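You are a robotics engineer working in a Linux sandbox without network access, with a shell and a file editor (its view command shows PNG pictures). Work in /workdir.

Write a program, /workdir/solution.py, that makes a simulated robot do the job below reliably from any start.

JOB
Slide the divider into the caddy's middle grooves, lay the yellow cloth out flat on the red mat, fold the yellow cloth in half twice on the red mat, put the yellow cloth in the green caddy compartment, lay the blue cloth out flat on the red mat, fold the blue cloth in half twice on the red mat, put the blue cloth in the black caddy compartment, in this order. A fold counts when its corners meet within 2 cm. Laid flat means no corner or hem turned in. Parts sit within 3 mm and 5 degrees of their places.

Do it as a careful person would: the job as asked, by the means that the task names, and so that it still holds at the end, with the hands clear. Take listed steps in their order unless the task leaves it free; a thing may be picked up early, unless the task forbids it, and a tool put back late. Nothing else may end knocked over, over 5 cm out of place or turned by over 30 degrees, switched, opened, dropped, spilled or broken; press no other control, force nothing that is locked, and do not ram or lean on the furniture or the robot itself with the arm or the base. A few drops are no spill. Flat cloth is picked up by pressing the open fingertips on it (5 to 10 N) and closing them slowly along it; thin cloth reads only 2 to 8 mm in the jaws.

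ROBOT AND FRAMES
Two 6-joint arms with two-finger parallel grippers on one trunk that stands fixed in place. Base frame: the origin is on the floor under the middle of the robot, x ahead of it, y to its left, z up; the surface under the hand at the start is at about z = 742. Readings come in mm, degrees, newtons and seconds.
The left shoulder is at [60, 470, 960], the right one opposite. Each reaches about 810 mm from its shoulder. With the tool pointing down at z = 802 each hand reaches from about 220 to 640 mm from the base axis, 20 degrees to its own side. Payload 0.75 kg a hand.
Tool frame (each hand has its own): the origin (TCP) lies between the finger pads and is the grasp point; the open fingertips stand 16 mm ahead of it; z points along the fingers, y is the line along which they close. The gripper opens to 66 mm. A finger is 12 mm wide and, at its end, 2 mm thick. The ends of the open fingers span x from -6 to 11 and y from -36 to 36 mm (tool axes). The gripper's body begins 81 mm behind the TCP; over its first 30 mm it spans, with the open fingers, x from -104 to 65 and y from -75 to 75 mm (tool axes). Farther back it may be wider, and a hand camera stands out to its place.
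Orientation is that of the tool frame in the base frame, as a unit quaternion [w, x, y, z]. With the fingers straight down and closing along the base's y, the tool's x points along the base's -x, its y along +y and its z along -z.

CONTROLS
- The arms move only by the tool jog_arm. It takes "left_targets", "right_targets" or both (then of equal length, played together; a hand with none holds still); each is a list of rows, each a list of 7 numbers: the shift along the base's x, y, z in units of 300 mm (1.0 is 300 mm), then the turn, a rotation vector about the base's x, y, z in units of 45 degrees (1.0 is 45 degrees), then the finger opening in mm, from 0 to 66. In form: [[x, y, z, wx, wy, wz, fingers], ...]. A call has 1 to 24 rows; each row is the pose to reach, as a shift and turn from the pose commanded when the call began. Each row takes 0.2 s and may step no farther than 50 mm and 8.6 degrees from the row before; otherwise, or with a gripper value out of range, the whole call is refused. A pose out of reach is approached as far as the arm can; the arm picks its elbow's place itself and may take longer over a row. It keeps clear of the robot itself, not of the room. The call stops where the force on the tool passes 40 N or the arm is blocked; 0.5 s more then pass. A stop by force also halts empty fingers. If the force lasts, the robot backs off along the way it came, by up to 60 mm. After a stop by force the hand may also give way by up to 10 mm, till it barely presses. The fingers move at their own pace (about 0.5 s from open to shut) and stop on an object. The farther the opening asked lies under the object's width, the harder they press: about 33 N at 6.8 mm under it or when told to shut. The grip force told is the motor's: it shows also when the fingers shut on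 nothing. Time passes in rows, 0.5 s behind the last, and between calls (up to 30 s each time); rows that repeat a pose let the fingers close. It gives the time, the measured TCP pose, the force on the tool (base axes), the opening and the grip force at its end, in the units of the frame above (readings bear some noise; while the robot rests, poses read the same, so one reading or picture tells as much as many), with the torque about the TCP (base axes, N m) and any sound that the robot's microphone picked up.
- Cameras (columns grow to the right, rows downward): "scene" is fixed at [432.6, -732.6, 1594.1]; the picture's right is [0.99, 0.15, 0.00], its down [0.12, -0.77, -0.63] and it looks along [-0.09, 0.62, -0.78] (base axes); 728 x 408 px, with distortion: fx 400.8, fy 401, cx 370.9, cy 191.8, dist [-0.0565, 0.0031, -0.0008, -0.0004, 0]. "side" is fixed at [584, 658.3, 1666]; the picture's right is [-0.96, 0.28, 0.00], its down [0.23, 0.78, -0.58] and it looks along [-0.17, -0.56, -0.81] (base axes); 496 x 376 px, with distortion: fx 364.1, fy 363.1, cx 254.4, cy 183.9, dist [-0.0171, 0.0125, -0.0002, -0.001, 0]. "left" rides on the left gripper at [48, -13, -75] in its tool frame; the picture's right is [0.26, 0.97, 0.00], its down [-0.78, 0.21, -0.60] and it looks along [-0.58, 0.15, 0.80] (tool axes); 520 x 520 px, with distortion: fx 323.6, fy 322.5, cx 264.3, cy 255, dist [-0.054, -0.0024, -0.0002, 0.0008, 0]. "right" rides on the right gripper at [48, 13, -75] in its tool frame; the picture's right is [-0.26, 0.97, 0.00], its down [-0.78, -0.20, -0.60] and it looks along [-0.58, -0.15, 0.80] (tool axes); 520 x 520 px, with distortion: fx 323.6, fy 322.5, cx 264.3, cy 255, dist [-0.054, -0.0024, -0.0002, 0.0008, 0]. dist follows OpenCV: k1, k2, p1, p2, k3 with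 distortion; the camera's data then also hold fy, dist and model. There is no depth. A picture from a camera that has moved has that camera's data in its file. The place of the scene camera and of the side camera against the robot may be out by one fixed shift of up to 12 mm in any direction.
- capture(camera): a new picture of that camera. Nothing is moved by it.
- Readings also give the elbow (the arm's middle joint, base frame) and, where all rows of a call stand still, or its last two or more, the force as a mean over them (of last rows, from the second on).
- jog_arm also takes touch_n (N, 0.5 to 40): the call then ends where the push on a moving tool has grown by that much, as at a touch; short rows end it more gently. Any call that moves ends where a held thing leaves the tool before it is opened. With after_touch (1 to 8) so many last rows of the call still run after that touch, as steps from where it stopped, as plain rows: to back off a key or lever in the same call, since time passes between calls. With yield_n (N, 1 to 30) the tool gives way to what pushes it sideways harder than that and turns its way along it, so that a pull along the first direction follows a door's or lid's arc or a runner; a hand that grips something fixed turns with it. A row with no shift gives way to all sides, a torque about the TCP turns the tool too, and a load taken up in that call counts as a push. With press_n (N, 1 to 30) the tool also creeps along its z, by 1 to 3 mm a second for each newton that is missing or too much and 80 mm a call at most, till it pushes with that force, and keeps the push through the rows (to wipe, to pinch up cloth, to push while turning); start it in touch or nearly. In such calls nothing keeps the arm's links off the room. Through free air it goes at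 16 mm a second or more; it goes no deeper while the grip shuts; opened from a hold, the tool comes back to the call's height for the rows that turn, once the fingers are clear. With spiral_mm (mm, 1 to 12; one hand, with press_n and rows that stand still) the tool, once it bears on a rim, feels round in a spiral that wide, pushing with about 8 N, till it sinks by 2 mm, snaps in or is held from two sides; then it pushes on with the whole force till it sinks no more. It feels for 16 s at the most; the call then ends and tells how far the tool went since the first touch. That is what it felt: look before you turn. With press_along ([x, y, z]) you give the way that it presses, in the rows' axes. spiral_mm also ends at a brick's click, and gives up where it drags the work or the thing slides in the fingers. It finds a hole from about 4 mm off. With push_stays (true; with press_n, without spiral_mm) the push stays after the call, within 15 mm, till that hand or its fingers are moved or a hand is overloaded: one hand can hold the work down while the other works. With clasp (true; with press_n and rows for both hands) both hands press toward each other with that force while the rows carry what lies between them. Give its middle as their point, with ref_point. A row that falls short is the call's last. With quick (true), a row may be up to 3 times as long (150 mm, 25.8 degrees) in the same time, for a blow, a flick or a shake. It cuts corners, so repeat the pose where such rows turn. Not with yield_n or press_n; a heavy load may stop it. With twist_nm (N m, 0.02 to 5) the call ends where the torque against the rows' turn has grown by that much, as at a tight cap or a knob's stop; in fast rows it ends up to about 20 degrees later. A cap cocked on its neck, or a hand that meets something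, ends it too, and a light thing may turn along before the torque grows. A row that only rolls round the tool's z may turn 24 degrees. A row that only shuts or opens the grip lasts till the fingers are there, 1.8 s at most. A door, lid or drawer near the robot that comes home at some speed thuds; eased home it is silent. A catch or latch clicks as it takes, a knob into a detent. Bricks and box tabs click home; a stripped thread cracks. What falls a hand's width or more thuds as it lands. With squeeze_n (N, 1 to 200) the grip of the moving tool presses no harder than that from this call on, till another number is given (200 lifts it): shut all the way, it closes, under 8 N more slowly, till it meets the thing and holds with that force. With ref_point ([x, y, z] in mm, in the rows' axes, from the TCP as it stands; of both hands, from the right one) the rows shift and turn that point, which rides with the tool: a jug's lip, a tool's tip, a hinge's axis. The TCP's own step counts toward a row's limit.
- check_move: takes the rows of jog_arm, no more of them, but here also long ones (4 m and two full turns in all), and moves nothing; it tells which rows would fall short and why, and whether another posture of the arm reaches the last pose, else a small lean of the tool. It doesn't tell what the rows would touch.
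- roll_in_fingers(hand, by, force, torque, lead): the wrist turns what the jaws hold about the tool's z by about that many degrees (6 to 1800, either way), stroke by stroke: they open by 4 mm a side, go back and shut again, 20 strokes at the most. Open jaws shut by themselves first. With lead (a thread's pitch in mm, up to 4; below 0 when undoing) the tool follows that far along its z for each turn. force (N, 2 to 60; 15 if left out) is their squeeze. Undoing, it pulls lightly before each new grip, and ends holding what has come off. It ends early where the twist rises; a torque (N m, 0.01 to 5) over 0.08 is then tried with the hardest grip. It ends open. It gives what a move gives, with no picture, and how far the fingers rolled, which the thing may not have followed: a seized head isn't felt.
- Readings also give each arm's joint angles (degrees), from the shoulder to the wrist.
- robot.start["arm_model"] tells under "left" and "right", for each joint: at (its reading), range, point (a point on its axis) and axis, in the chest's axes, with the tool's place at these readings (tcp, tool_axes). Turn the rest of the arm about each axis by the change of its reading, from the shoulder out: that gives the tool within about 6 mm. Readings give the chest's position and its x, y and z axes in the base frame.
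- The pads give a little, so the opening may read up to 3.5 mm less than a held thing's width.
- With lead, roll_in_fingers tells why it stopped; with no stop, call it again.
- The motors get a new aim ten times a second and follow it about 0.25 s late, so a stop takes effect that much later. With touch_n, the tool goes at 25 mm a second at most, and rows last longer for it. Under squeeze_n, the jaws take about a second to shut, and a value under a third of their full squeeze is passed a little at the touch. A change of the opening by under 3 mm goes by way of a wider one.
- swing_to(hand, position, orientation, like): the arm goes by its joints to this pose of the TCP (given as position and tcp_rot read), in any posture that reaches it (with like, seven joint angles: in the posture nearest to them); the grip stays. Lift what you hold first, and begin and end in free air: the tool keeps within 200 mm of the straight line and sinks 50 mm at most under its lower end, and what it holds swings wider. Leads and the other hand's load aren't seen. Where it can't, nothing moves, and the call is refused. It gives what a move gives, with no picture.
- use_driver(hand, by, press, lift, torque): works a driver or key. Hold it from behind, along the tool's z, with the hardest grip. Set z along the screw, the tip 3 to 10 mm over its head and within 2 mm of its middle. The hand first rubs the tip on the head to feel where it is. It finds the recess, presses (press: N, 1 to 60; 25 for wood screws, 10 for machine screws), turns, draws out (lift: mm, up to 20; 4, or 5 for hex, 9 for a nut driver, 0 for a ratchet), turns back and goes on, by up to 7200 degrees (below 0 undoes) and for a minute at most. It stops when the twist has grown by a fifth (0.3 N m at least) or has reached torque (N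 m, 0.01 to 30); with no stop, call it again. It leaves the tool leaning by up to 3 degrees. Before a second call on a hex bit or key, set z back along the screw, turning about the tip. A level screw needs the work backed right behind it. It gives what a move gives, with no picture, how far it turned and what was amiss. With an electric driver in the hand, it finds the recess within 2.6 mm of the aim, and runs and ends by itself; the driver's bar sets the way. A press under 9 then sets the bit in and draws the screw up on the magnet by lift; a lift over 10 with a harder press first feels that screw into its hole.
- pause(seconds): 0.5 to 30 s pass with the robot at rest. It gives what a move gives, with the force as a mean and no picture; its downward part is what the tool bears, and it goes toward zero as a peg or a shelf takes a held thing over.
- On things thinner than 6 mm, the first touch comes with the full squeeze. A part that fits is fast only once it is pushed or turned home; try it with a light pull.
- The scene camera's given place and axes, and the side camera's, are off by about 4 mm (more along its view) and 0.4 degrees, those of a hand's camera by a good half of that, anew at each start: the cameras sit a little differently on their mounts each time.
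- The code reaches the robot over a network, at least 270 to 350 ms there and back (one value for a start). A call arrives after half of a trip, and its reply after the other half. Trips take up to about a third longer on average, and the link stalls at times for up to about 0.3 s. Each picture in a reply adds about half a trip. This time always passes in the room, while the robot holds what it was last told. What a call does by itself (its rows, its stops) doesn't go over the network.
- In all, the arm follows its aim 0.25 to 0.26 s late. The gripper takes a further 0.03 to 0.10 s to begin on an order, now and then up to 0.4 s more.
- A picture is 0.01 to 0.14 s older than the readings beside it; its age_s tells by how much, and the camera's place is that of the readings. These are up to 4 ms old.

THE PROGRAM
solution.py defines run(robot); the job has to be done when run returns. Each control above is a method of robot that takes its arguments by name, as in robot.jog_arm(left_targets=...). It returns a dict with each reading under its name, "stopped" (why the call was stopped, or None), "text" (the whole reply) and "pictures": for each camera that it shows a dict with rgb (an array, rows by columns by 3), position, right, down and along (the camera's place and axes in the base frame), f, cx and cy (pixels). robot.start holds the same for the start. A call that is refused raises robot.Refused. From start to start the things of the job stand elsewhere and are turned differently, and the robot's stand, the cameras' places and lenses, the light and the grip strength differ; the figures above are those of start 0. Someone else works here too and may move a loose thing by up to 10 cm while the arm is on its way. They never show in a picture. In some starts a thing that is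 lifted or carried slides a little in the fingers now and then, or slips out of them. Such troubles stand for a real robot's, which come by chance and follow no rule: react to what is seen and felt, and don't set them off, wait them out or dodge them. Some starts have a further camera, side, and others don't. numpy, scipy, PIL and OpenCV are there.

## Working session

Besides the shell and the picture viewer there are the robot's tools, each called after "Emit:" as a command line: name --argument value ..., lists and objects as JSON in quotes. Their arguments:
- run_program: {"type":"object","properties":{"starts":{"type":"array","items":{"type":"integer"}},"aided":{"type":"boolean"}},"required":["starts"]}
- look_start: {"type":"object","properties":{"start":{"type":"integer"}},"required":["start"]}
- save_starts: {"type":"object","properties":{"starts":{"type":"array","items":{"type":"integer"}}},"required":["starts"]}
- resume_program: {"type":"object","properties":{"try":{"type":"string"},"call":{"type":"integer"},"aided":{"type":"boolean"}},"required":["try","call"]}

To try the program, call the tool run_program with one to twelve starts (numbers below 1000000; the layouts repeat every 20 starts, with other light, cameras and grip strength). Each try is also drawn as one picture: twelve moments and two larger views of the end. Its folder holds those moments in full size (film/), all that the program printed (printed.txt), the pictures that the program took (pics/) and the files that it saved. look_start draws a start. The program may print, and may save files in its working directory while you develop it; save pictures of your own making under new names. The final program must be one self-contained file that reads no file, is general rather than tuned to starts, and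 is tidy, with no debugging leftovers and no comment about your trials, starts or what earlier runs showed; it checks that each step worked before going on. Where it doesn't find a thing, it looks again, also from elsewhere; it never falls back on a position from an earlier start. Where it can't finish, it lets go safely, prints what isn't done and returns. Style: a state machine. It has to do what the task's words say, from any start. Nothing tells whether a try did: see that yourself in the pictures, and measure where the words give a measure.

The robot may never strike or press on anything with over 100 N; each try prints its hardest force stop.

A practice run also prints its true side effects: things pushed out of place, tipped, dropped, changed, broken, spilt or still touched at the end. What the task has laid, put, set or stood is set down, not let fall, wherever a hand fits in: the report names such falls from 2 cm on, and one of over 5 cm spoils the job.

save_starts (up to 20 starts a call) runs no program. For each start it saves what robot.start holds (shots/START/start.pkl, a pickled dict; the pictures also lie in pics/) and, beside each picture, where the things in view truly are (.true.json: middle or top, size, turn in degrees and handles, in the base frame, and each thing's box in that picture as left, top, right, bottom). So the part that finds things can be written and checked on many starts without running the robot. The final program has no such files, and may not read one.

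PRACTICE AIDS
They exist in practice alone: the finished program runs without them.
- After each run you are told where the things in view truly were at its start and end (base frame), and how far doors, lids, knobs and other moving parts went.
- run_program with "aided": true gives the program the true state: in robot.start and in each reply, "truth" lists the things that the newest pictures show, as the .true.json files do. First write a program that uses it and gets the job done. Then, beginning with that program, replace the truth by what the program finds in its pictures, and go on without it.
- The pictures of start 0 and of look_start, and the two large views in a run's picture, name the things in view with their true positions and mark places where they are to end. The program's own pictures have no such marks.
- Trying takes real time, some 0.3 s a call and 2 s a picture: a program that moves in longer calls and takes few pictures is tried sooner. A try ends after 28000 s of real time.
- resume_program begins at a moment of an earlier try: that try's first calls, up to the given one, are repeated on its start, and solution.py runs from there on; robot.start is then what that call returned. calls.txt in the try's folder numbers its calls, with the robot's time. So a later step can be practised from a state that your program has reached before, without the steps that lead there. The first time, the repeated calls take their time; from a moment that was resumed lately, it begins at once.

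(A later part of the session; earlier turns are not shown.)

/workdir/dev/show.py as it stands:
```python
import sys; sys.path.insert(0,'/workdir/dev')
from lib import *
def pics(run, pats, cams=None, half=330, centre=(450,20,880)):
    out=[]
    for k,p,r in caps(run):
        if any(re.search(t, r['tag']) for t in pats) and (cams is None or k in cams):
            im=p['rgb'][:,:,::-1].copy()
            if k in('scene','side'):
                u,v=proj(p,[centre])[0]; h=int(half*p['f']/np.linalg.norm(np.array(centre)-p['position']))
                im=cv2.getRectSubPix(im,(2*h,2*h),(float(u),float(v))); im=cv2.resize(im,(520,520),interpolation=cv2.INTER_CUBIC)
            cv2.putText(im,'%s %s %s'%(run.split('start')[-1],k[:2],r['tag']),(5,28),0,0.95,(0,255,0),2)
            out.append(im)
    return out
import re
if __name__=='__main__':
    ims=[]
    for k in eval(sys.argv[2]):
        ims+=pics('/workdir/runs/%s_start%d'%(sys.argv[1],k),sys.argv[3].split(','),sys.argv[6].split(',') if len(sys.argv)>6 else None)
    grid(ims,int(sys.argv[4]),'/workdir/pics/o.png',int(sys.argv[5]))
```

View /workdir/pics/o.png

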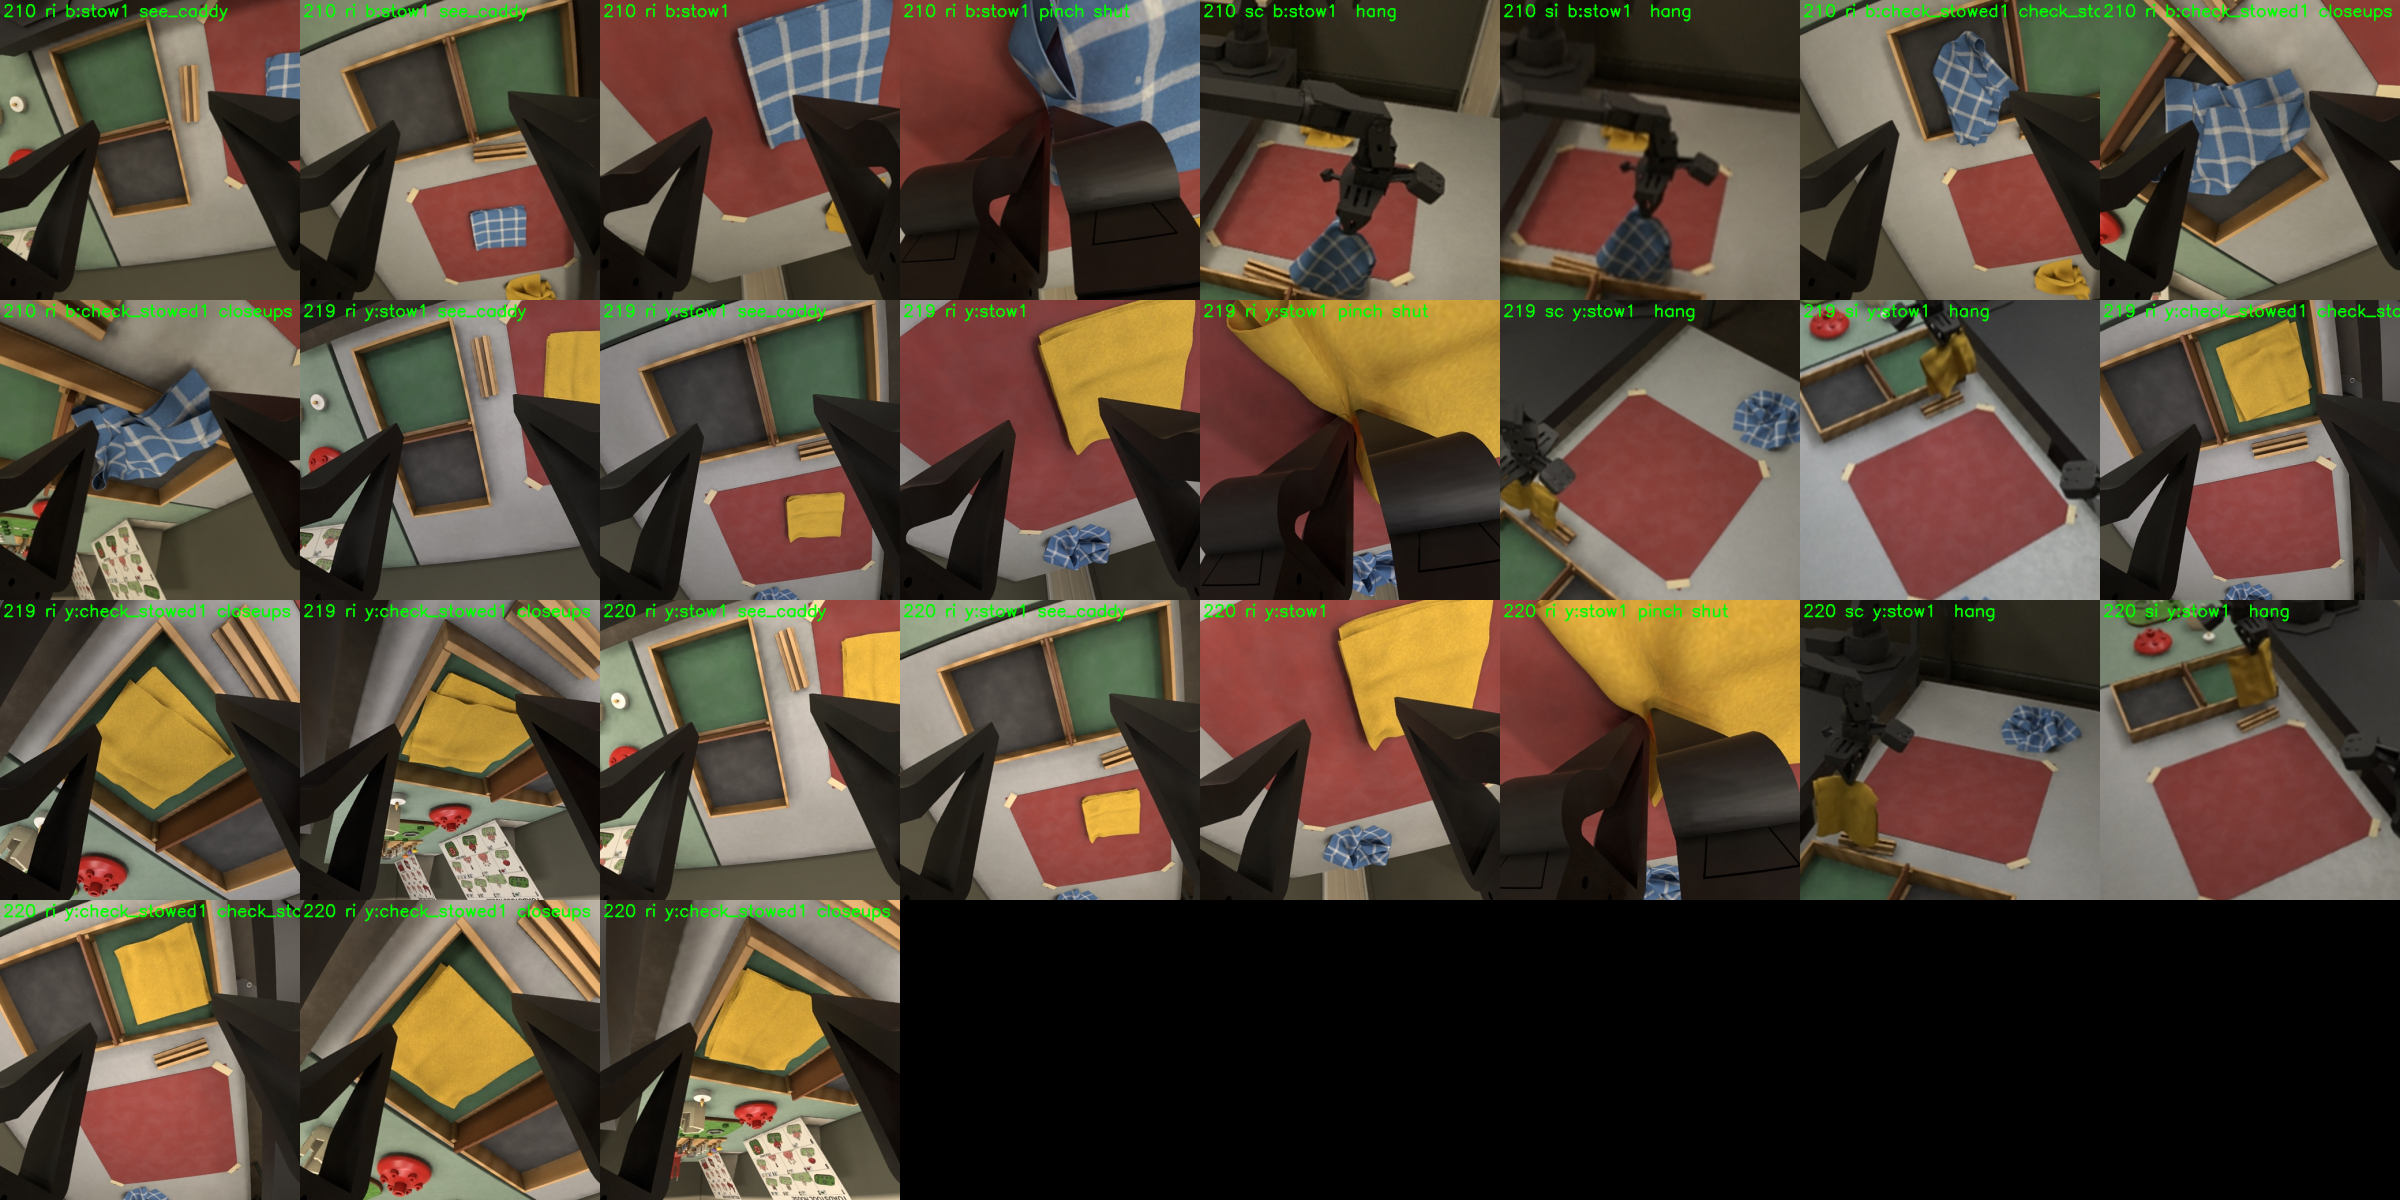

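```bash
cd /workdir; for f in $(grep -l "stow1 " runs/*/trace.txt); do echo "== $f"; grep -E "check_twice. ->|stow1 (pinch.pinch|pinch) |stow1  .*n(19|2.) |check_stowed1 -> " $f | sed 's/np.float64//g; s/np.int64//g' | cut -c1-200; done
```

```text
== runs/011_start11/trace.txt
== y:check_twice1 -> stow t=258 real=1108 25k [196 173 165 148] m38 r27
#128 y:stow1 pinch t=271.9 n8   | r tip[362.7 -28.6 743.9] aim[363.5 -32.2 744.3] yaw60 lean[-0.  0.] F[-2. -5.  8.] o2.2 g8
#129 y:stow1 pinch t=274.4 n3   | r tip[362.6 -28.7 744.2] aim[362.7 -28.6 743.9] yaw60 lean[-0.  0.] F[-2. -3.  1.] o1.9 g28
== y:check_stowed1 -> done t=291 real=1239 
== runs/013_start11/trace.txt
== b:check_twice1 -> stow t=302 real=1158 22.0k [140 152 146 138] b[12 21  7 11]
#147 b:stow1 pinch.pinch t=318.6 n14   | r tip[359.    6.5 744.3] aim[369.2  -3.7 745.2] yaw83 lean[ 7. -0.] F[-8. -4.  9.] o2.3 g28
#149 b:stow1  t=324.9 n24   | r tip[ 566.  -514.9  927.6] aim[ 553.3 -507.6  936.8] yaw-0 lean[-1. -1.] F[-12.   1.  -2.] o2.3 g27
== b:check_stowed1 -> done t=339 real=1297 
== runs/013_start4/trace.txt
== y:check_twice1 -> stow t=301 real=1141 25.1k [156 119 151 171] b[16  3 23 52]
#146 y:stow1 pinch.pinch t=317.3 n14   | r tip[373.3   2.1 744.2] aim[386.8 -10.  746.3] yaw74 lean[ 7. -2.] F[-11.  -6.   9.] o4.0 g2
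#147 y:stow1 pinch.pinch t=319.0 n3   | r tip[375.7   1.7 744. ] aim[373.3   2.1 744.2] yaw74 lean[ 7. -2.] F[-9. -6.  8.] o1.9 g23
#149 y:stow1  t=325.2 n24   | r tip[ 369.4 -507.2  929.5] aim[ 351.2 -498.8  935.8] yaw-1 lean[-1. -1.] F[ 7. -1.  0.] o1.8 g23
== y:check_stowed1 -> done t=338 real=1251 
== runs/013_start9/trace.txt
== b:check_twice1 -> stow t=267 real=1047 25.5k [117 156 152 163] b[ 9  9 28 37]
#134 b:stow1 pinch.pinch t=282.3 n14   | r tip[362.4  -2.5 744. ] aim[374.  -10.6 745.1] yaw88 lean[ 6. -0.] F[-10.  -9.  10.] o1.9 g33
#136 b:stow1  t=288.6 n24   | r tip[ 530.2 -495.6  929.7] aim[ 519.2 -490.4  936.8] yaw-0 lean[-1. -1.] F[-8. -0. -2.] o1.9 g33
== b:check_stowed1 -> done t=300 real=1182 
== runs/017_start102/trace.txt
== y:check_twice1 -> stow t=332 real=936 29.1k [158 158 159 144] b[ 9 21 19 27]
#179 y:stow1 pinch.pinch t=360.7 n14   | r tip[362.9   4.  743.6] aim[373.2  -6.6 746. ] yaw79 lean[ 7. -1.] F[-10. -11.  10.] o1.7 g30
#181 y:stow1  t=366.9 n24   | r tip[ 318.  -557.9  934.2] aim[ 303.8 -555.4  937. ] yaw-0 lean[-0. -0.] F[1. 0. 0.] o1.7 g31
#182 y:stow1  t=368.2 n2   | r tip[ 307.2 -557.1  937.8] aim[ 303.8 -555.4  937. ] yaw1 lean[ 0. -0.] F[ 5. -1. -0.] o1.7 g31
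== y:check_stowed1 -> fetch t=382 real=1076 28.1k [157 224  58 237] b[11  9  4 31]
== runs/020_start108/trace.txt
== y:check_twice1 -> stow t=354 real=1401 22.9k [143 148 150 128] b[17  9  4  7] 
#173 y:stow1 pinch t=388.5 n14   | r tip[351.6   8.7 744.6] aim[342.  16. 746.] yaw175 lean[1. 7.] F[ -3. -10.  10.] o4.3 g3
#174 y:stow1 pinch t=390.2 n3   | r tip[350.8  10.4 744.6] aim[351.6   8.7 744.6] yaw175 lean[1. 7.] F[-2. -8.  9.] o2.8 g32
#176 y:stow1  t=399.5 n24   | r tip[ 297.5 -343.9  934.4] aim[ 309.4 -355.1  935.4] yaw56 lean[1. 3.] F[ 4.  2. -1.] o2.8 g32
== y:check_stowed1 -> done t=414 real=1601 24.1k [163 121 153 148] b[17  5 10  9] 
== y:check_stowed1 -> stow_blue t=414 real=1601  
== runs/020_start110/trace.txt
== y:check_twice1 -> stow t=344 real=1342 22.0k [143 119 143 141] b[34  4  5  6] 
#176 y:stow1 pinch t=378.4 n14   | r tip[467.1 -71.8 745.6] aim[471.3 -81.5 746.2] yaw84 lean[7. 0.] F[-9. -5.  9.] o1.7 g33
#177 y:stow1  t=384.3 n24   | r tip[ 299.5 -551.3  932.3] aim[ 289.3 -544.9  936.6] yaw0 lean[-1. -0.] F[ 4. -1. -0.] o1.7 g33
== y:check_stowed1 -> fetch t=397 real=1494 22.1k [152 178  79 175] b[ 9 17  6  9] 
== runs/020_start116/trace.txt
== y:check_twice1 -> stow t=488 real=1810 20.1k [146 110 138 134] b[15  5  6  6] 
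#243 y:stow1 pinch t=522.0 n14   | r tip[477.8 -74.4 743.8] aim[488.6 -94.4 744.9] yaw85 lean[8. 1.] F[-9. -5.  8.] o3.0 g8
#244 y:stow1 pinch t=523.7 n3   | r tip[478.3 -74.8 744.1] aim[477.8 -74.4 743.8] yaw85 lean[8. 1.] F[-8. -4.  8.] o2.3 g33
#245 y:stow1  t=529.5 n24   | r tip[ 305.5 -567.7  932.4] aim[ 293.  -558.7  936.9] yaw1 lean[-1. -0.] F[ 4. -0.  0.] o2.1 g33
== y:check_stowed1 -> give_up t=537 real=1934  
== runs/021_start128/trace.txt
== y:check_twice1 -> stow t=505 real=1549 22.6k [141 143 147 138] b[ 2  5 15  5] [[14.0, -16.0], [-2.0, -7.0]]
#271 y:stow1 pinch.pinch t=533.3 n14   | r tip[519.5  -9.7 748.2] aim[500.2   2.3 749.9] yaw1 lean[20.  8.] F[ -6. -12.   8.] o2.0 g25
#273 y:stow1  t=539.1 n22   | r tip[ 280.8 -280.4  929.2] aim[ 293.5 -295.7  936.6] yaw0 lean[-1. -0.] F[ 4.  4. -0.] o2.0 g25
== y:check_stowed1 -> fetch t=551 real=1659 24.2k [148  91 163 200] b[15  4 26 33] 
== y:check_stowed1 -> stow_blue t=555 real=1662  
== runs/021_start129/trace.txt
== y:check_twice1 -> stow t=592 real=1742 23.1k [147 154 145 131] b[ 2  5 21  4] [[22.0, -23.0], [25.0, -10.0]]
#277 y:stow1 pinch.pinch t=619.7 n14   | r tip[525.2  -7.6 747.1] aim[511.8   3.4 748.9] yaw2 lean[24.  8.] F[ -7. -11.   8.] o7.7 g3
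#278 y:stow1 pinch.pinch t=620.9 n2   | r tip[525.3  -7.3 747.1] aim[525.2  -7.6 747.1] yaw2 lean[24.  8.] F[ -8. -10.   8.] o7.7 g3
#279 y:stow1 pinch.pinch t=622.2 n2   | r tip[525.4  -7.2 747.1] aim[525.3  -7.3 747.1] yaw2 lean[24.  8.] F[ -7. -10.   9.] o7.7 g3
#280 y:stow1 pinch.pinch t=625.4 n3   | r tip[526.5  -6.6 747.6] aim[525.4  -7.2 747.1] yaw2 lean[25.  8.] F[-2. -4.  1.] o2.0 g23
#282 y:stow1  t=631.5 n22   | r tip[ 275.9 -281.5  931. ] aim[ 287.8 -293.   936.7] yaw-0 lean[-1.  0.] F[ 2.  3. -1.] o2.0 g23
== y:check_stowed1 -> fetch t=644 real=1868 24.5k [221 105 163 129] b[22 11 26 20] 
== y:check_stowed1 -> stow_blue t=648 real=1872  
== runs/022_start127/trace.txt
== b:check_twice1 -> stow t=373 real=1225 25.4k [154 146 147 148] b[ 4  9 40 20] 
#199 b:stow1 pinch.pinch t=399.1 n14   | r tip[357.1  11.  742.9] aim[366.6   1.  745. ] yaw87 lean[7. 0.] F[-10. -10.  10.] o6.5 g4
#200 b:stow1 pinch.pinch t=400.9 n3   | r tip[357.5  11.4 743. ] aim[357.1  11.  742.9] yaw87 lean[7. 0.] F[-9. -9. 10.] o2.1 g29
#202 b:stow1  t=406.8 n22   | r tip[ 519.1 -278.9  920.2] aim[ 507.9 -274.3  936.3] yaw178 lean[-3. -0.] F[ 1. -0. -3.] o1.7 g28
#205 b:stow1  t=410.5 n24  REACH | r tip[ 507.6 -356.   849.5] aim[ 503.  -439.1  767.6] yaw179 lean[1. 4.] F[ 6.  1. -0.] o1.8 g27
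#206 b:stow1  t=411.5 n24  REACH | r tip[ 507.8 -356.5  847.7] aim[ 501.1 -441.1  766.3] yaw179 lean[1. 4.] F[5. 2. 0.] o1.8 g27
#207 b:stow1  t=412.6 n24  REACH | r tip[ 507.8 -358.8  846.5] aim[ 501.1 -441.1  766.3] yaw179 lean[1. 5.] F[4. 1. 2.] o1.8 g27
#208 b:stow1  t=413.6 n24  REACH | r tip[ 508.4 -359.8  845.1] aim[ 501.1 -441.1  766.3] yaw179 lean[1. 4.] F[2. 1. 2.] o1.8 g27
#209 b:stow1  t=414.7 n24  REACH | r tip[ 508.6 -361.6  843.7] aim[ 501.1 -441.1  766.3] yaw178 lean[1. 5.] F[1. 2. 2.] o1.8 g28
#210 b:stow1  t=415.8 n24  REACH | r tip[ 508.2 -362.8  841.4] aim[ 501.1 -441.1  766.3] yaw178 lean[1. 5.] F[ 1. -1.  2.] o1.8 g27
#211 b:stow1  t=416.9 n24  REACH | r tip[ 509.1 -363.3  841. ] aim[ 501.  -441.3  766.1] yaw178 lean[1. 5.] F[1. 0. 3.] o1.8 g28
== b:check_stowed1 -> fetch t=424 real=1383 28.4k [269  48 249 136] b[28 11 16 31] 
== b:check_stowed1 -> stow_yellow t=445 real=1492  
== y:check_twice1 -> stow t=747 real=2588 24.2k [160 148 164 133] b[ 6  7 15 10] 
#373 y:stow1 pinch.pinch t=772.9 n14   | r tip[357.9  13.  743.8] aim[367.7   2.6 745. ] yaw90 lean[7. 0.] F[-10. -10.  11.] o2.5 g34
#375 y:stow1  t=778.7 n22   | r tip[ 291.4 -273.7  931.8] aim[ 277.2 -271.   936.4] yaw180 lean[-2. -0.] F[ 4.  5. -0.] o2.4 g33
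#378 y:stow1  t=782.5 n24  REACH | r tip[ 278.1 -364.2  836.4] aim[ 277.5 -435.2  767.9] yaw182 lean[0. 5.] F[2. 1. 1.] o2.4 g33
#379 y:stow1  t=783.6 n24  REACH | r tip[ 278.7 -364.5  835.7] aim[ 275.6 -437.4  766.4] yaw181 lean[1. 5.] F[0. 1. 3.] o2.4 g33
#380 y:stow1  t=784.6 n24  REACH | r tip[ 278.8 -365.3  833.9] aim[ 275.6 -437.4  766.4] yaw182 lean[0. 5.] F[1. 0. 2.] o2.4 g34
#381 y:stow1  t=785.7 n24  REACH | r tip[ 278.2 -365.7  832.6] aim[ 275.6 -437.4  766.4] yaw181 lean[1. 6.] F[-0.  1.  3.] o2.4 g33
#382 y:stow1  t=786.8 n24  REACH | r tip[ 278.3 -366.   832.1] aim[ 275.6 -437.4  766.4] yaw181 lean[1. 6.] F[1. 1. 2.] o2.4 g33
#383 y:stow1  t=787.8 n24  REACH | r tip[ 278.  -366.5  830.5] aim[ 275.6 -437.4  766.4] yaw181 lean[0. 6.] F[0. 1. 3.] o2.4 g33
#384 y:stow1  t=788.9 n24  REACH | r tip[ 278.4 -367.   830.1] aim[ 275.6 -437.4  766.4] yaw181 lean[1. 6.] F[0. 1. 3.] o2.4 g33
== y:check_stowed1 -> give_up t=813 real=2757  
== runs/022_start135/trace.txt
== y:check_twice1 -> stow t=313 real=1060 24.4k [159 132 161 155] b[ 6  8 13 19] 
#173 y:stow1 pinch.pinch t=339.4 n14   | r tip[356.2  -4.5 743.8] aim[366.7 -14.4 746. ] yaw91 lean[7. 2.] F[-9. -9. 10.] o6.4 g4
#174 y:stow1 pinch.pinch t=341.9 n3   | r tip[354.9  -4.7 744.5] aim[356.2  -4.5 743.8] yaw91 lean[7. 1.] F[-2. -3.  1.] o3.2 g34
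#177 y:stow1  t=351.0 n22   | r tip[ 318.9 -307.6  934.1] aim[ 300.9 -303.   936.8] yaw180 lean[-2.  1.] F[ 5.  4. -0.] o2.6 g33
#180 y:stow1  t=354.9 n24  REACH | r tip[ 298.9 -398.7  829.5] aim[ 299.7 -467.6  768.3] yaw181 lean[1. 6.] F[-0.  1.  3.] o2.6 g34
#181 y:stow1  t=356.0 n24  REACH | r tip[ 298.8 -400.1  827.6] aim[ 297.5 -470.2  766.5] yaw181 lean[1. 6.] F[0. 1. 3.] o2.6 g33
#182 y:stow1  t=356.9 n24  REACH | r tip[ 298.1 -400.9  826.8] aim[ 297.5 -470.2  766.5] yaw181 lean[1. 6.] F[1. 1. 2.] o2.6 g33
#183 y:stow1  t=357.9 n24  REACH | r tip[ 298.5 -401.4  825.6] aim[ 297.5 -470.2  766.5] yaw181 lean[1. 6.] F[0. 1. 2.] o2.6 g34
#184 y:stow1  t=358.9 n24  REACH | r tip[ 298.2 -402.4  824.7] aim[ 297.5 -470.2  766.5] yaw181 lean[1. 6.] F[-0.  2.  2.] o2.6 g34
#185 y:stow1  t=359.9 n24  REACH | r tip[ 298.  -402.5  823.4] aim[ 297.5 -470.2  766.5] yaw181 lean[1. 6.] F[0. 1. 2.] o2.6 g32
#186 y:stow1  t=360.9 n24  REACH | r tip[ 297.9 -402.7  823.3] aim[ 297.4 -470.3  766.4] yaw181 lean[1. 6.] F[0. 1. 2.] o2.6 g33
== y:check_stowed1 -> done t=368 real=1299 24.1k [156 158 140 154] b[12 11  5  7] 
== y:check_stowed1 -> stow_blue t=392 real=1416  
== b:check_twice1 -> inspect t=725 real=2634 27.5k [134 148 187 182] b[13 11 30 14] 
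== runs/022_start136/trace.txt
== y:check_twice1 -> stow t=401 real=1408 24.9k [160 147 151 155] b[ 6  3  5 13] 
#199 y:stow1 pinch.pinch t=427.8 n14   | r tip[349.3  11.6 743.8] aim[363.8   1.9 745.7] yaw92 lean[7. 1.] F[-10.  -8.   8.] o5.7 g12
#200 y:stow1 pinch.pinch t=429.5 n3   | r tip[352.7  10.4 743.6] aim[349.3  11.6 743.8] yaw92 lean[7. 1.] F[-9. -6. 10.] o7.7 g12
#202 y:stow1  t=435.4 n22   | r tip[ 295.2 -282.9  932.2] aim[ 282.1 -279.8  936.9] yaw180 lean[-1.  0.] F[ 4.  3. -0.] o4.0 g5
#205 y:stow1  t=439.3 n24  REACH | r tip[ 283.1 -373.5  839.5] aim[ 279.3 -412.6  796.8] yaw181 lean[1. 6.] F[0. 1. 3.] o4.0 g5
#206 y:stow1  t=440.4 n24  REACH | r tip[ 282.4 -373.7  837.8] aim[ 277.7 -418.2  790.8] yaw181 lean[1. 6.] F[1. 2. 3.] o4.0 g5
#207 y:stow1  t=441.5 n24  REACH | r tip[ 281.9 -376.2  833.8] aim[ 277.6 -418.8  790.2] yaw180 lean[1. 6.] F[-0.  0.  3.] o4.0 g5
#208 y:stow1  t=442.8 n24  REACH | r tip[ 282.  -385.9  819.4] aim[ 277.6 -418.8  790.2] yaw173 lean[0. 7.] F[1. 2. 2.] o4.0 g5
#209 y:stow1  t=448.6 n24   | r tip[ 274.5 -420.   788.8] aim[ 277.6 -419.3  789.6] yaw8 lean[-1. 14.] F[-2.  1.  1.] o4.0 g5
#210 y:stow1  t=454.3 n24   | r tip[ 280.1 -436.9  773. ] aim[ 281.2 -436.8  773.3] yaw-158 lean[-1. 19.] F[-2.  1.  2.] o3.9 g5
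== y:check_stowed1 -> fetch t=469 real=1702 14.0k [134 113  58 183] b[ 6 14 16  5] 
== y:check_stowed1 -> stow_blue t=473 real=1708  
== runs/022_start139/trace.txt
== b:check_twice1 -> stow t=385 real=1376 24.4k [156 146 160 157] b[15  4 14  4] 
#189 b:stow1 pinch.pinch t=411.6 n14   | r tip[360.1  35.9 744.3] aim[367.9  25.6 746.8] yaw96 lean[7. 3.] F[-5. -3.  9.] o9.5 g23
#190 b:stow1 pinch.pinch t=412.9 n2   | r tip[360.2  35.8 744.2] aim[360.1  35.9 744.3] yaw96 lean[7. 3.] F[-6. -4.  9.] o9.5 g23
#191 b:stow1 pinch.pinch t=414.1 n2   | r tip[360.3  35.9 744.1] aim[360.2  35.8 744.2] yaw96 lean[7. 3.] F[-6. -2.  9.] o9.5 g23
#193 b:stow1  t=420.0 n22   | r tip[ 571.  -244.9  925.6] aim[ 560.4 -239.4  936.1] yaw179 lean[-1. -0.] F[-14.  -7.  -3.] o3.5 g10
#196 b:stow1  t=424.0 n24  REACH | r tip[ 558.1 -345.3  812.9] aim[ 557.6 -404.2  767.5] yaw180 lean[-0.  8.] F[ 9.  3. -1.] o3.5 g10
#197 b:stow1  t=425.1 n24  REACH | r tip[ 558.1 -345.4  812.4] aim[ 555.5 -406.5  765.8] yaw180 lean[-0.  8.] F[ 8.  2. -1.] o3.5 g10
#198 b:stow1  t=426.1 n24  REACH | r tip[ 557.6 -346.6  809.8] aim[ 555.5 -406.5  765.8] yaw180 lean[-0.  8.] F[ 9.  2. -3.] o3.5 g10
#199 b:stow1  t=427.2 n24  REACH | r tip[ 557.7 -347.1  808.4] aim[ 555.5 -406.5  765.8] yaw179 lean[0. 8.] F[ 8.  2. -1.] o3.5 g10
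#200 b:stow1  t=428.2 n24  REACH | r tip[ 557.7 -349.2  808. ] aim[ 555.5 -406.5  765.8] yaw179 lean[0. 9.] F[ 9.  3. -2.] o3.5 g10
#201 b:stow1  t=429.3 n24  REACH | r tip[ 558.6 -349.6  807.9] aim[ 555.3 -406.6  765.7] yaw179 lean[0. 9.] F[ 6.  2. -1.] o3.5 g10
#202 b:stow1  t=430.4 n24  REACH | r tip[ 558.2 -350.6  807.3] aim[ 555.3 -406.6  765.7] yaw178 lean[0. 9.] F[ 5.  2. -1.] o3.5 g10
== b:check_stowed1 -> done t=439 real=1586 23.8k [144 161 148 151] b[14 11  3  3] 
== b:check_stowed1 -> stow_yellow t=464 real=1717  
== y:check_twice1 -> stow t=748 real=2791 25.1k [136 143 171 139] b[ 5  7 26 16] 
#353 y:stow1 pinch.pinch t=775.2 n14   | r tip[359.   42.7 745.1] aim[365.8  34.1 745.1] yaw91 lean[7. 2.] F[-10. -14.  10.] o1.9 g8
#354 y:stow1 pinch.pinch t=776.8 n3   | r tip[360.2  42.6 743.2] aim[359.   42.7 745.1] yaw91 lean[7. 2.] F[ -8. -12.   8.] o1.8 g23
#356 y:stow1  t=782.9 n23   | r tip[ 354.6 -239.7  931.4] aim[ 344.1 -237.9  936.2] yaw180 lean[-1. -0.] F[5. 5. 0.] o1.8 g23
== y:check_stowed1 -> give_up t=817 real=2970  
== runs/022_start141/trace.txt
== b:check_twice1 -> stow t=409 real=1403 25.2k [156 155 149 151] b[11 25  5  4] 
#202 b:stow1 pinch.pinch t=436.9 n14   | r tip[347.5   3.1 743.1] aim[361.3  -9.1 744.9] yaw92 lean[7. 1.] F[-10.  -9.   9.] o10.9 g19
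#203 b:stow1 pinch.pinch t=438.1 n2   | r tip[347.7   3.1 743.1] aim[347.5   3.1 743.1] yaw92 lean[7. 1.] F[-10.  -8.   9.] o10.9 g19
#204 b:stow1 pinch.pinch t=439.4 n2   | r tip[347.9   3.2 743.1] aim[347.7   3.1 743.1] yaw92 lean[7. 1.] F[-9. -8.  9.] o10.9 g19
#207 b:stow1  t=448.9 n22   | r tip[ 520.2 -302.1  919.6] aim[ 507.8 -294.8  936.8] yaw180 lean[-3. -0.] F[-0.  0. -4.] o9.0 g16
#210 b:stow1  t=453.1 n24  REACH | r tip[ 509.4 -384.9  842.1] aim[ 506.4 -460.   768. ] yaw181 lean[1. 6.] F[4. 1. 1.] o9.0 g16
#211 b:stow1  t=454.2 n24  REACH | r tip[ 510.1 -386.   841.4] aim[ 504.5 -462.2  766.5] yaw181 lean[2. 6.] F[ 2. -0.  0.] o9.0 g15
#212 b:stow1  t=455.3 n24  REACH | r tip[ 510.3 -386.9  840.3] aim[ 504.5 -462.2  766.5] yaw181 lean[2. 6.] F[2. 1. 2.] o9.0 g16
#213 b:stow1  t=456.3 n24  REACH | r tip[ 510.2 -389.2  838.8] aim[ 504.5 -462.2  766.5] yaw180 lean[2. 6.] F[ 0. -0.  2.] o9.0 g15
#214 b:stow1  t=457.5 n24  REACH | r tip[ 510.6 -390.2  836.5] aim[ 504.5 -462.2  766.5] yaw180 lean[2. 6.] F[0. 0. 2.] o9.0 g15
#215 b:stow1  t=458.6 n24  REACH | r tip[ 509.9 -392.1  834.2] aim[ 504.5 -462.2  766.5] yaw180 lean[1. 6.] F[1. 0. 2.] o9.0 g15
#216 b:stow1  t=459.8 n24  REACH | r tip[ 510.  -393.1  831.7] aim[ 504.5 -462.2  766.5] yaw180 lean[1. 6.] F[1. 0. 3.] o9.0 g15
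== b:check_stowed1 -> done t=472 real=1631 20.6k [139  94 158 144] b[23  6 24 11] 
== b:check_stowed1 -> stow_yellow t=495 real=1784  
== runs/022_start142/trace.txt
== b:check_twice1 -> stow t=351 real=1221 24.6k [146 149 156 152] b[14 11 31 15] 
#198 b:stow1 pinch.pinch t=376.9 n14   | r tip[364.   10.9 743.8] aim[369.2   1.7 746.5] yaw91 lean[7. 1.] F[-8. -9.  9.] o1.5 g33
#200 b:stow1  t=382.7 n22   | r tip[ 511.4 -289.8  920.1] aim[ 501.  -284.4  936.9] yaw179 lean[-2. -0.] F[ 4.  2. -1.] o1.5 g33
#203 b:stow1  t=386.4 n24  REACH | r tip[ 500.2 -375.4  840.5] aim[ 500.1 -449.5  768.1] yaw180 lean[1. 6.] F[5. 1. 0.] o1.5 g33
#204 b:stow1  t=387.4 n24  REACH | r tip[ 500.3 -376.6  840.3] aim[ 498.2 -451.7  766.6] yaw180 lean[1. 6.] F[0. 0. 1.] o1.5 g33
#205 b:stow1  t=388.4 n24  REACH | r tip[ 502.2 -377.2  840.3] aim[ 498.2 -451.7  766.6] yaw180 lean[1. 6.] F[0. 1. 2.] o1.5 g33
#206 b:stow1  t=389.4 n24  REACH | r tip[ 502.2 -378.8  838.5] aim[ 498.2 -451.7  766.6] yaw180 lean[1. 6.] F[ 0. -0.  3.] o1.5 g33
#207 b:stow1  t=390.4 n24  REACH | r tip[ 501.6 -380.4  835.4] aim[ 498.2 -451.7  766.6] yaw179 lean[1. 6.] F[1. 0. 3.] o1.5 g33
#208 b:stow1  t=391.4 n24  REACH | r tip[ 501.3 -380.6  834. ] aim[ 498.2 -451.7  766.6] yaw179 lean[1. 6.] F[-0.  1.  3.] o1.5 g33
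#209 b:stow1  t=392.4 n24  REACH | r tip[ 501.  -382.1  831.3] aim[ 498.2 -451.7  766.6] yaw179 lean[1. 6.] F[0. 1. 2.] o1.5 g33
== b:check_stowed1 -> fetch t=400 real=1379 21.7k [ 36 230 129 202] b[ 9 35  3 13] 
== b:check_stowed1 -> stow_yellow t=404 real=1385  
== y:check_twice1 -> stow t=713 real=2529 25.2k [158 146 159 153] b[9 3 6 9] 
#368 y:stow1 pinch.pinch t=738.8 n14   | r tip[353.5   4.7 743.7] aim[366.7  -2.7 747.8] yaw91 lean[7. 1.] F[-10. -10.  11.] o7.5 g4
#369 y:stow1 pinch.pinch t=740.0 n2   | r tip[354.7   4.8 743.8] aim[353.5   4.7 743.7] yaw91 lean[7. 1.] F[-7. -5.  9.] o2.6 g27
#371 y:stow1  t=745.8 n22   | r tip[ 300.9 -290.9  932.7] aim[ 284.7 -285.4  936.9] yaw180 lean[-1. -0.] F[ 4.  4. -0.] o2.4 g27
#374 y:stow1  t=749.7 n24  REACH | r tip[ 283.5 -382.7  832.4] aim[ 284.  -450.   768.3] yaw181 lean[0. 7.] F[0. 2. 1.] o2.4 g27
#375 y:stow1  t=750.7 n24  REACH | r tip[ 284.  -383.2  830.4] aim[ 281.8 -452.6  766.6] yaw181 lean[0. 7.] F[-0.  2.  2.] o2.4 g27
#376 y:stow1  t=751.8 n24  REACH | r tip[ 282.9 -384.1  829. ] aim[ 281.8 -452.6  766.6] yaw181 lean[1. 7.] F[2. 1. 2.] o2.4 g26
#377 y:stow1  t=752.9 n24  REACH | r tip[ 283.4 -384.3  828.1] aim[ 281.7 -452.8  766.4] yaw181 lean[1. 7.] F[-0.  2.  2.] o2.4 g27
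#378 y:stow1  t=753.9 n24  REACH | r tip[ 283.7 -385.   827.4] aim[ 281.7 -452.8  766.4] yaw181 lean[1. 7.] F[1. 2. 3.] o2.4 g26
#379 y:stow1  t=754.9 n24  REACH | r tip[ 284.  -385.1  825.6] aim[ 281.7 -452.8  766.4] yaw181 lean[1. 7.] F[0. 1. 2.] o2.4 g26
#380 y:stow1  t=755.9 n24  REACH | r tip[ 283.2 -385.4  825.2] aim[ 281.7 -452.8  766.4] yaw181 lean[1. 7.] F[1. 0. 2.] o2.4 g27
== y:check_stowed1 -> fetch t=763 real=2685 22.4k [151 150 123 181] b[ 6  7 12  6] 
== y:check_stowed1 -> done t=767 real=2689  
== runs/023_start150/trace.txt
== b:check_twice1 -> stow t=716 real=2218 21.9k [139 143 134 147] b[5 7 5 7] 
#355 b:stow1 pinch.pinch t=744.1 n14   | r tip[439.5 -27.4 744.4] aim[413.6 -18.5 744.4] yaw82 lean[-2.  5.] F[12.  5. 10.] o9.0 g24
#356 b:stow1 pinch.pinch t=745.3 n2   | r tip[439.4 -27.3 744.4] aim[439.5 -27.4 744.4] yaw82 lean[-2.  5.] F[12.  4.  9.] o9.0 g24
#357 b:stow1 pinch.pinch t=746.5 n2   | r tip[439.5 -27.3 744.4] aim[439.4 -27.3 744.4] yaw82 lean[-2.  5.] F[11.  3.  9.] o9.0 g24
#359 b:stow1  t=752.5 n22   | r tip[ 475.5 -267.2  916.6] aim[ 502.5 -281.6  936.6] yaw-0 lean[-2.  1.] F[ 7.  4. -1.] o2.6 g10
== b:check_stowed1 -> done t=765 real=2384 22.0k [144 145 137 151] b[5 8 3 2] 
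== b:check_stowed1 -> stow_yellow t=769 real=2390  
== runs/023_start154/trace.txt
== b:check_twice1 -> stow t=540 real=1837 24.5k [171 125 134 139] b[31  6 11  6] 
#274 b:stow1 pinch.pinch t=567.4 n14   | r tip[435.7 -25.6 742.8] aim[413.  -18.8 744.1] yaw87 lean[-3.  4.] F[12.  6.  9.] o7.8 g5
#275 b:stow1 pinch.pinch t=568.8 n2   | r tip[435.8 -25.7 742.8] aim[435.7 -25.6 742.8] yaw87 lean[-3.  4.] F[13.  5.  7.] o7.8 g5
#276 b:stow1 pinch.pinch t=570.0 n2   | r tip[435.8 -25.7 742.8] aim[435.8 -25.7 742.8] yaw87 lean[-3.  4.] F[11.  5.  9.] o7.8 g5
#277 b:stow1 pinch.pinch t=572.2 n3  REACH | r tip[436.9 -25.7 743.5] aim[435.8 -25.7 742.8] yaw87 lean[-2.  4.] F[3. 2. 1.] o9.4 g0
== b:check_twice2 -> stow t=578 real=1955 20.8k [151 119 121 131] b[27 12 10 19] 
== b:check_stowed1 -> fetch t=624 real=2114 28.7k [211 104 218 123] b[47  7  8 13] 
== b:check_stowed1 -> stow_yellow t=628 real=2119  
== runs/028_start200/trace.txt
== b:check_twice1 -> stow t=419 real=1419 21.5k [138 145 132 147] b[7 6 5 6] 
#225 b:stow1 pinch.pinch t=452.7 n14   | r tip[447.3 -17.5 744.4] aim[430.3 -13.6 745.2] yaw84 lean[-3.  9.] F[11.  6.  9.] o2.5 g32
#227 b:stow1  t=458.5 n22   | r tip[ 553.6 -235.1  921.6] aim[ 576.6 -241.8  936.8] yaw2 lean[-2.  1.] F[-8. -4. -1.] o2.5 g32
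== b:check_stowed1 -> done t=471 real=1579 21.7k [141 144 145 147] b[7 4 3 3] 
== b:check_stowed1 -> done t=479 real=1590  
== runs/028_start201/trace.txt
== b:check_twice1 -> stow t=409 real=1430 22.1k [146 147 135 147] b[5 4 5 3] 
#220 b:stow1 pinch.pinch t=439.8 n14   | r tip[450.7 -21.4 744.2] aim[426.8 -14.7 744.4] yaw89 lean[-2.  6.] F[11.  5.  9.] o6.2 g5
#221 b:stow1 pinch.pinch t=441.3 n3   | r tip[448.  -22.6 744.1] aim[450.7 -21.4 744.2] yaw89 lean[-3.  6.] F[-1. -8.  9.] o2.7 g21
#223 b:stow1  t=447.3 n23   | r tip[ 500.1 -271.4  917.7] aim[ 523.3 -284.2  936.8] yaw-0 lean[-2.  0.] F[ 7.  4. -1.] o2.8 g20
== b:check_stowed1 -> done t=460 real=1590 22.9k [159 136 145 139] b[11  2  9  4] 
== b:check_stowed1 -> done t=468 real=1601  
== runs/028_start205/trace.txt
== y:check_twice1 -> stow t=532 real=1746 22.8k [162 132 138 135] b[20  3 10  5] 
#269 y:stow1 pinch.pinch t=564.8 n14   | r tip[448.1 -22.5 744.9] aim[426.  -16.5 745.4] yaw84 lean[-2. 14.] F[14.  6.  9.] o8.0 g4
#270 y:stow1 pinch.pinch t=566.1 n2   | r tip[448.  -22.4 744.9] aim[448.1 -22.5 744.9] yaw84 lean[-2. 14.] F[11.  5.  9.] o8.0 g3
#271 y:stow1 pinch.pinch t=567.9 n3   | r tip[443.9 -18.8 745.1] aim[448.  -22.4 744.9] yaw84 lean[-2. 14.] F[10.  4.  9.] o4.7 g16
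#273 y:stow1  t=573.8 n22   | r tip[ 254.5 -287.6  928.5] aim[ 277.  -300.7  936.8] yaw1 lean[-1.  1.] F[5. 5. 0.] o2.8 g25
== y:check_stowed1 -> done t=586 real=1900 23.1k [149 138 142 144] b[21  8  6  2] 
== y:check_stowed1 -> done t=594 real=1912  
== runs/028_start207/trace.txt
== y:check_twice1 -> stow t=443 real=1488 23.7k [151 150 134 141] b[ 7 18  6  4] 
#240 y:stow1 pinch.pinch t=475.9 n14   | r tip[449.9 -21.5 743.8] aim[432.8 -19.1 744.7] yaw85 lean[-3. 10.] F[ 9.  4. 10.] o2.8 g34
#242 y:stow1  t=481.9 n22   | r tip[ 284.5 -272.2  928.7] aim[ 302.3 -282.7  936.4] yaw1 lean[-2.  0.] F[4. 4. 0.] o2.3 g33
== y:check_stowed1 -> done t=495 real=1622 23.0k [146 148 142 144] b[11  6  2  4] 
== y:check_stowed1 -> done t=503 real=1633  
== runs/028_start208/trace.txt
== y:check_twice1 -> stow t=469 real=1634 22.7k [155 141 117 142] b[11  6  8 18] 
#228 y:stow1 pinch.pinch t=501.9 n14   | r tip[464.1 -31.9 745.5] aim[442.1 -23.4 746. ] yaw78 lean[-1. 11.] F[13.  6.  8.] o8.0 g6
#229 y:stow1 pinch.pinch t=503.3 n2   | r tip[464.1 -31.7 745.5] aim[464.1 -31.9 745.5] yaw78 lean[-1. 11.] F[10.  3. 10.] o8.0 g6
#230 y:stow1 pinch.pinch t=505.3 n3   | r tip[458.8 -26.8 745.9] aim[464.1 -31.7 745.5] yaw78 lean[-1. 11.] F[5. 1. 9.] o3.1 g27
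#232 y:stow1  t=511.0 n21   | r tip[ 283.  -282.   927.2] aim[ 304.4 -292.2  936.6] yaw-0 lean[-2. -0.] F[5. 4. 1.] o2.8 g27
== y:check_stowed1 -> done t=524 real=1781 23.1k [141 146 142 151] b[9 5 3 6] 
== y:check_stowed1 -> done t=532 real=1791  
== runs/029_start210/trace.txt
== b:check_twice1 -> stow t=431 real=1178 22.9k [149 146 137 147] b[5 4 4 5] 
#226 b:stow1 pinch.pinch t=463.4 n14   | r tip[458.3 -20.7 745.1] aim[435.5 -15.3 745.1] yaw83 lean[-2.  9.] F[10.  4.  9.] o3.9 g6
#227 b:stow1 pinch.pinch t=465.1 n3   | r tip[457.  -20.8 744.8] aim[458.3 -20.7 745.1] yaw83 lean[-2.  9.] F[ 6. -2.  8.] o1.9 g21
#229 b:stow1  t=471.0 n22   | r tip[ 499.8 -277.6  916.9] aim[ 524.1 -289.3  936.6] yaw1 lean[-2.  0.] F[ 9.  3. -0.] o1.9 g21
== b:check_stowed1 -> fetch t=484 real=1274 22.6k [191  69 200  81] b[54  7 25 18] 
== b:check_stowed1 -> done t=492 real=1281  
== runs/029_start219/trace.txt
== y:check_twice1 -> stow t=402 real=1181 23.0k [143 147 138 148] b[4 6 5 6] 
#215 y:stow1 pinch.pinch t=434.3 n14   | r tip[454.8 -14.9 745.2] aim[431.7  -8.2 745.7] yaw79 lean[-1. 12.] F[13.  8.  9.] o3.0 g22
#217 y:stow1  t=439.9 n21   | r tip[ 327.8 -226.8  922.9] aim[ 354.6 -240.3  936.2] yaw-0 lean[-2.  0.] F[ 5.  5. -1.] o2.9 g22
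== y:check_stowed1 -> done t=452 real=1293 23.2k [147 146 145 146] b[10  9  3  3] 
== y:check_stowed1 -> done t=460 real=1301  
== runs/029_start220/trace.txt
== y:check_twice1 -> stow t=441 real=1187 22.9k [152 146 134 143] b[5 6 5 7] 
#238 y:stow1 pinch.pinch t=472.3 n14   | r tip[451.5 -20.8 744. ] aim[429.7 -13.8 746.2] yaw87 lean[-3.  9.] F[ 7. -1.  8.] o7.5 g6
#239 y:stow1 pinch.pinch t=473.6 n2   | r tip[451.4 -20.7 744. ] aim[451.5 -20.8 744. ] yaw87 lean[-3.  9.] F[ 6. -1.  9.] o7.5 g6
#240 y:stow1 pinch.pinch t=475.2 n3   | r tip[449.5 -17.7 744.1] aim[451.4 -20.7 744. ] yaw87 lean[-3.  9.] F[11.  6.  9.] o2.7 g32
#242 y:stow1  t=481.1 n22   | r tip[ 329.1 -231.7  924.4] aim[ 351.1 -242.4  936.8] yaw1 lean[-2.  1.] F[5. 4. 0.] o2.4 g32
== y:check_stowed1 -> done t=494 real=1286 22.5k [148 143 146 145] b[10  4  3  2] 
== y:check_stowed1 -> done t=501 real=1293  
```

```bash
cd /workdir/dev; rm -f ../pics/o.png; python3 show.py 029 "[210,219,220]" "stow1.*shut,check_stowed1" 4 500 right
```

```text
(no output)
```

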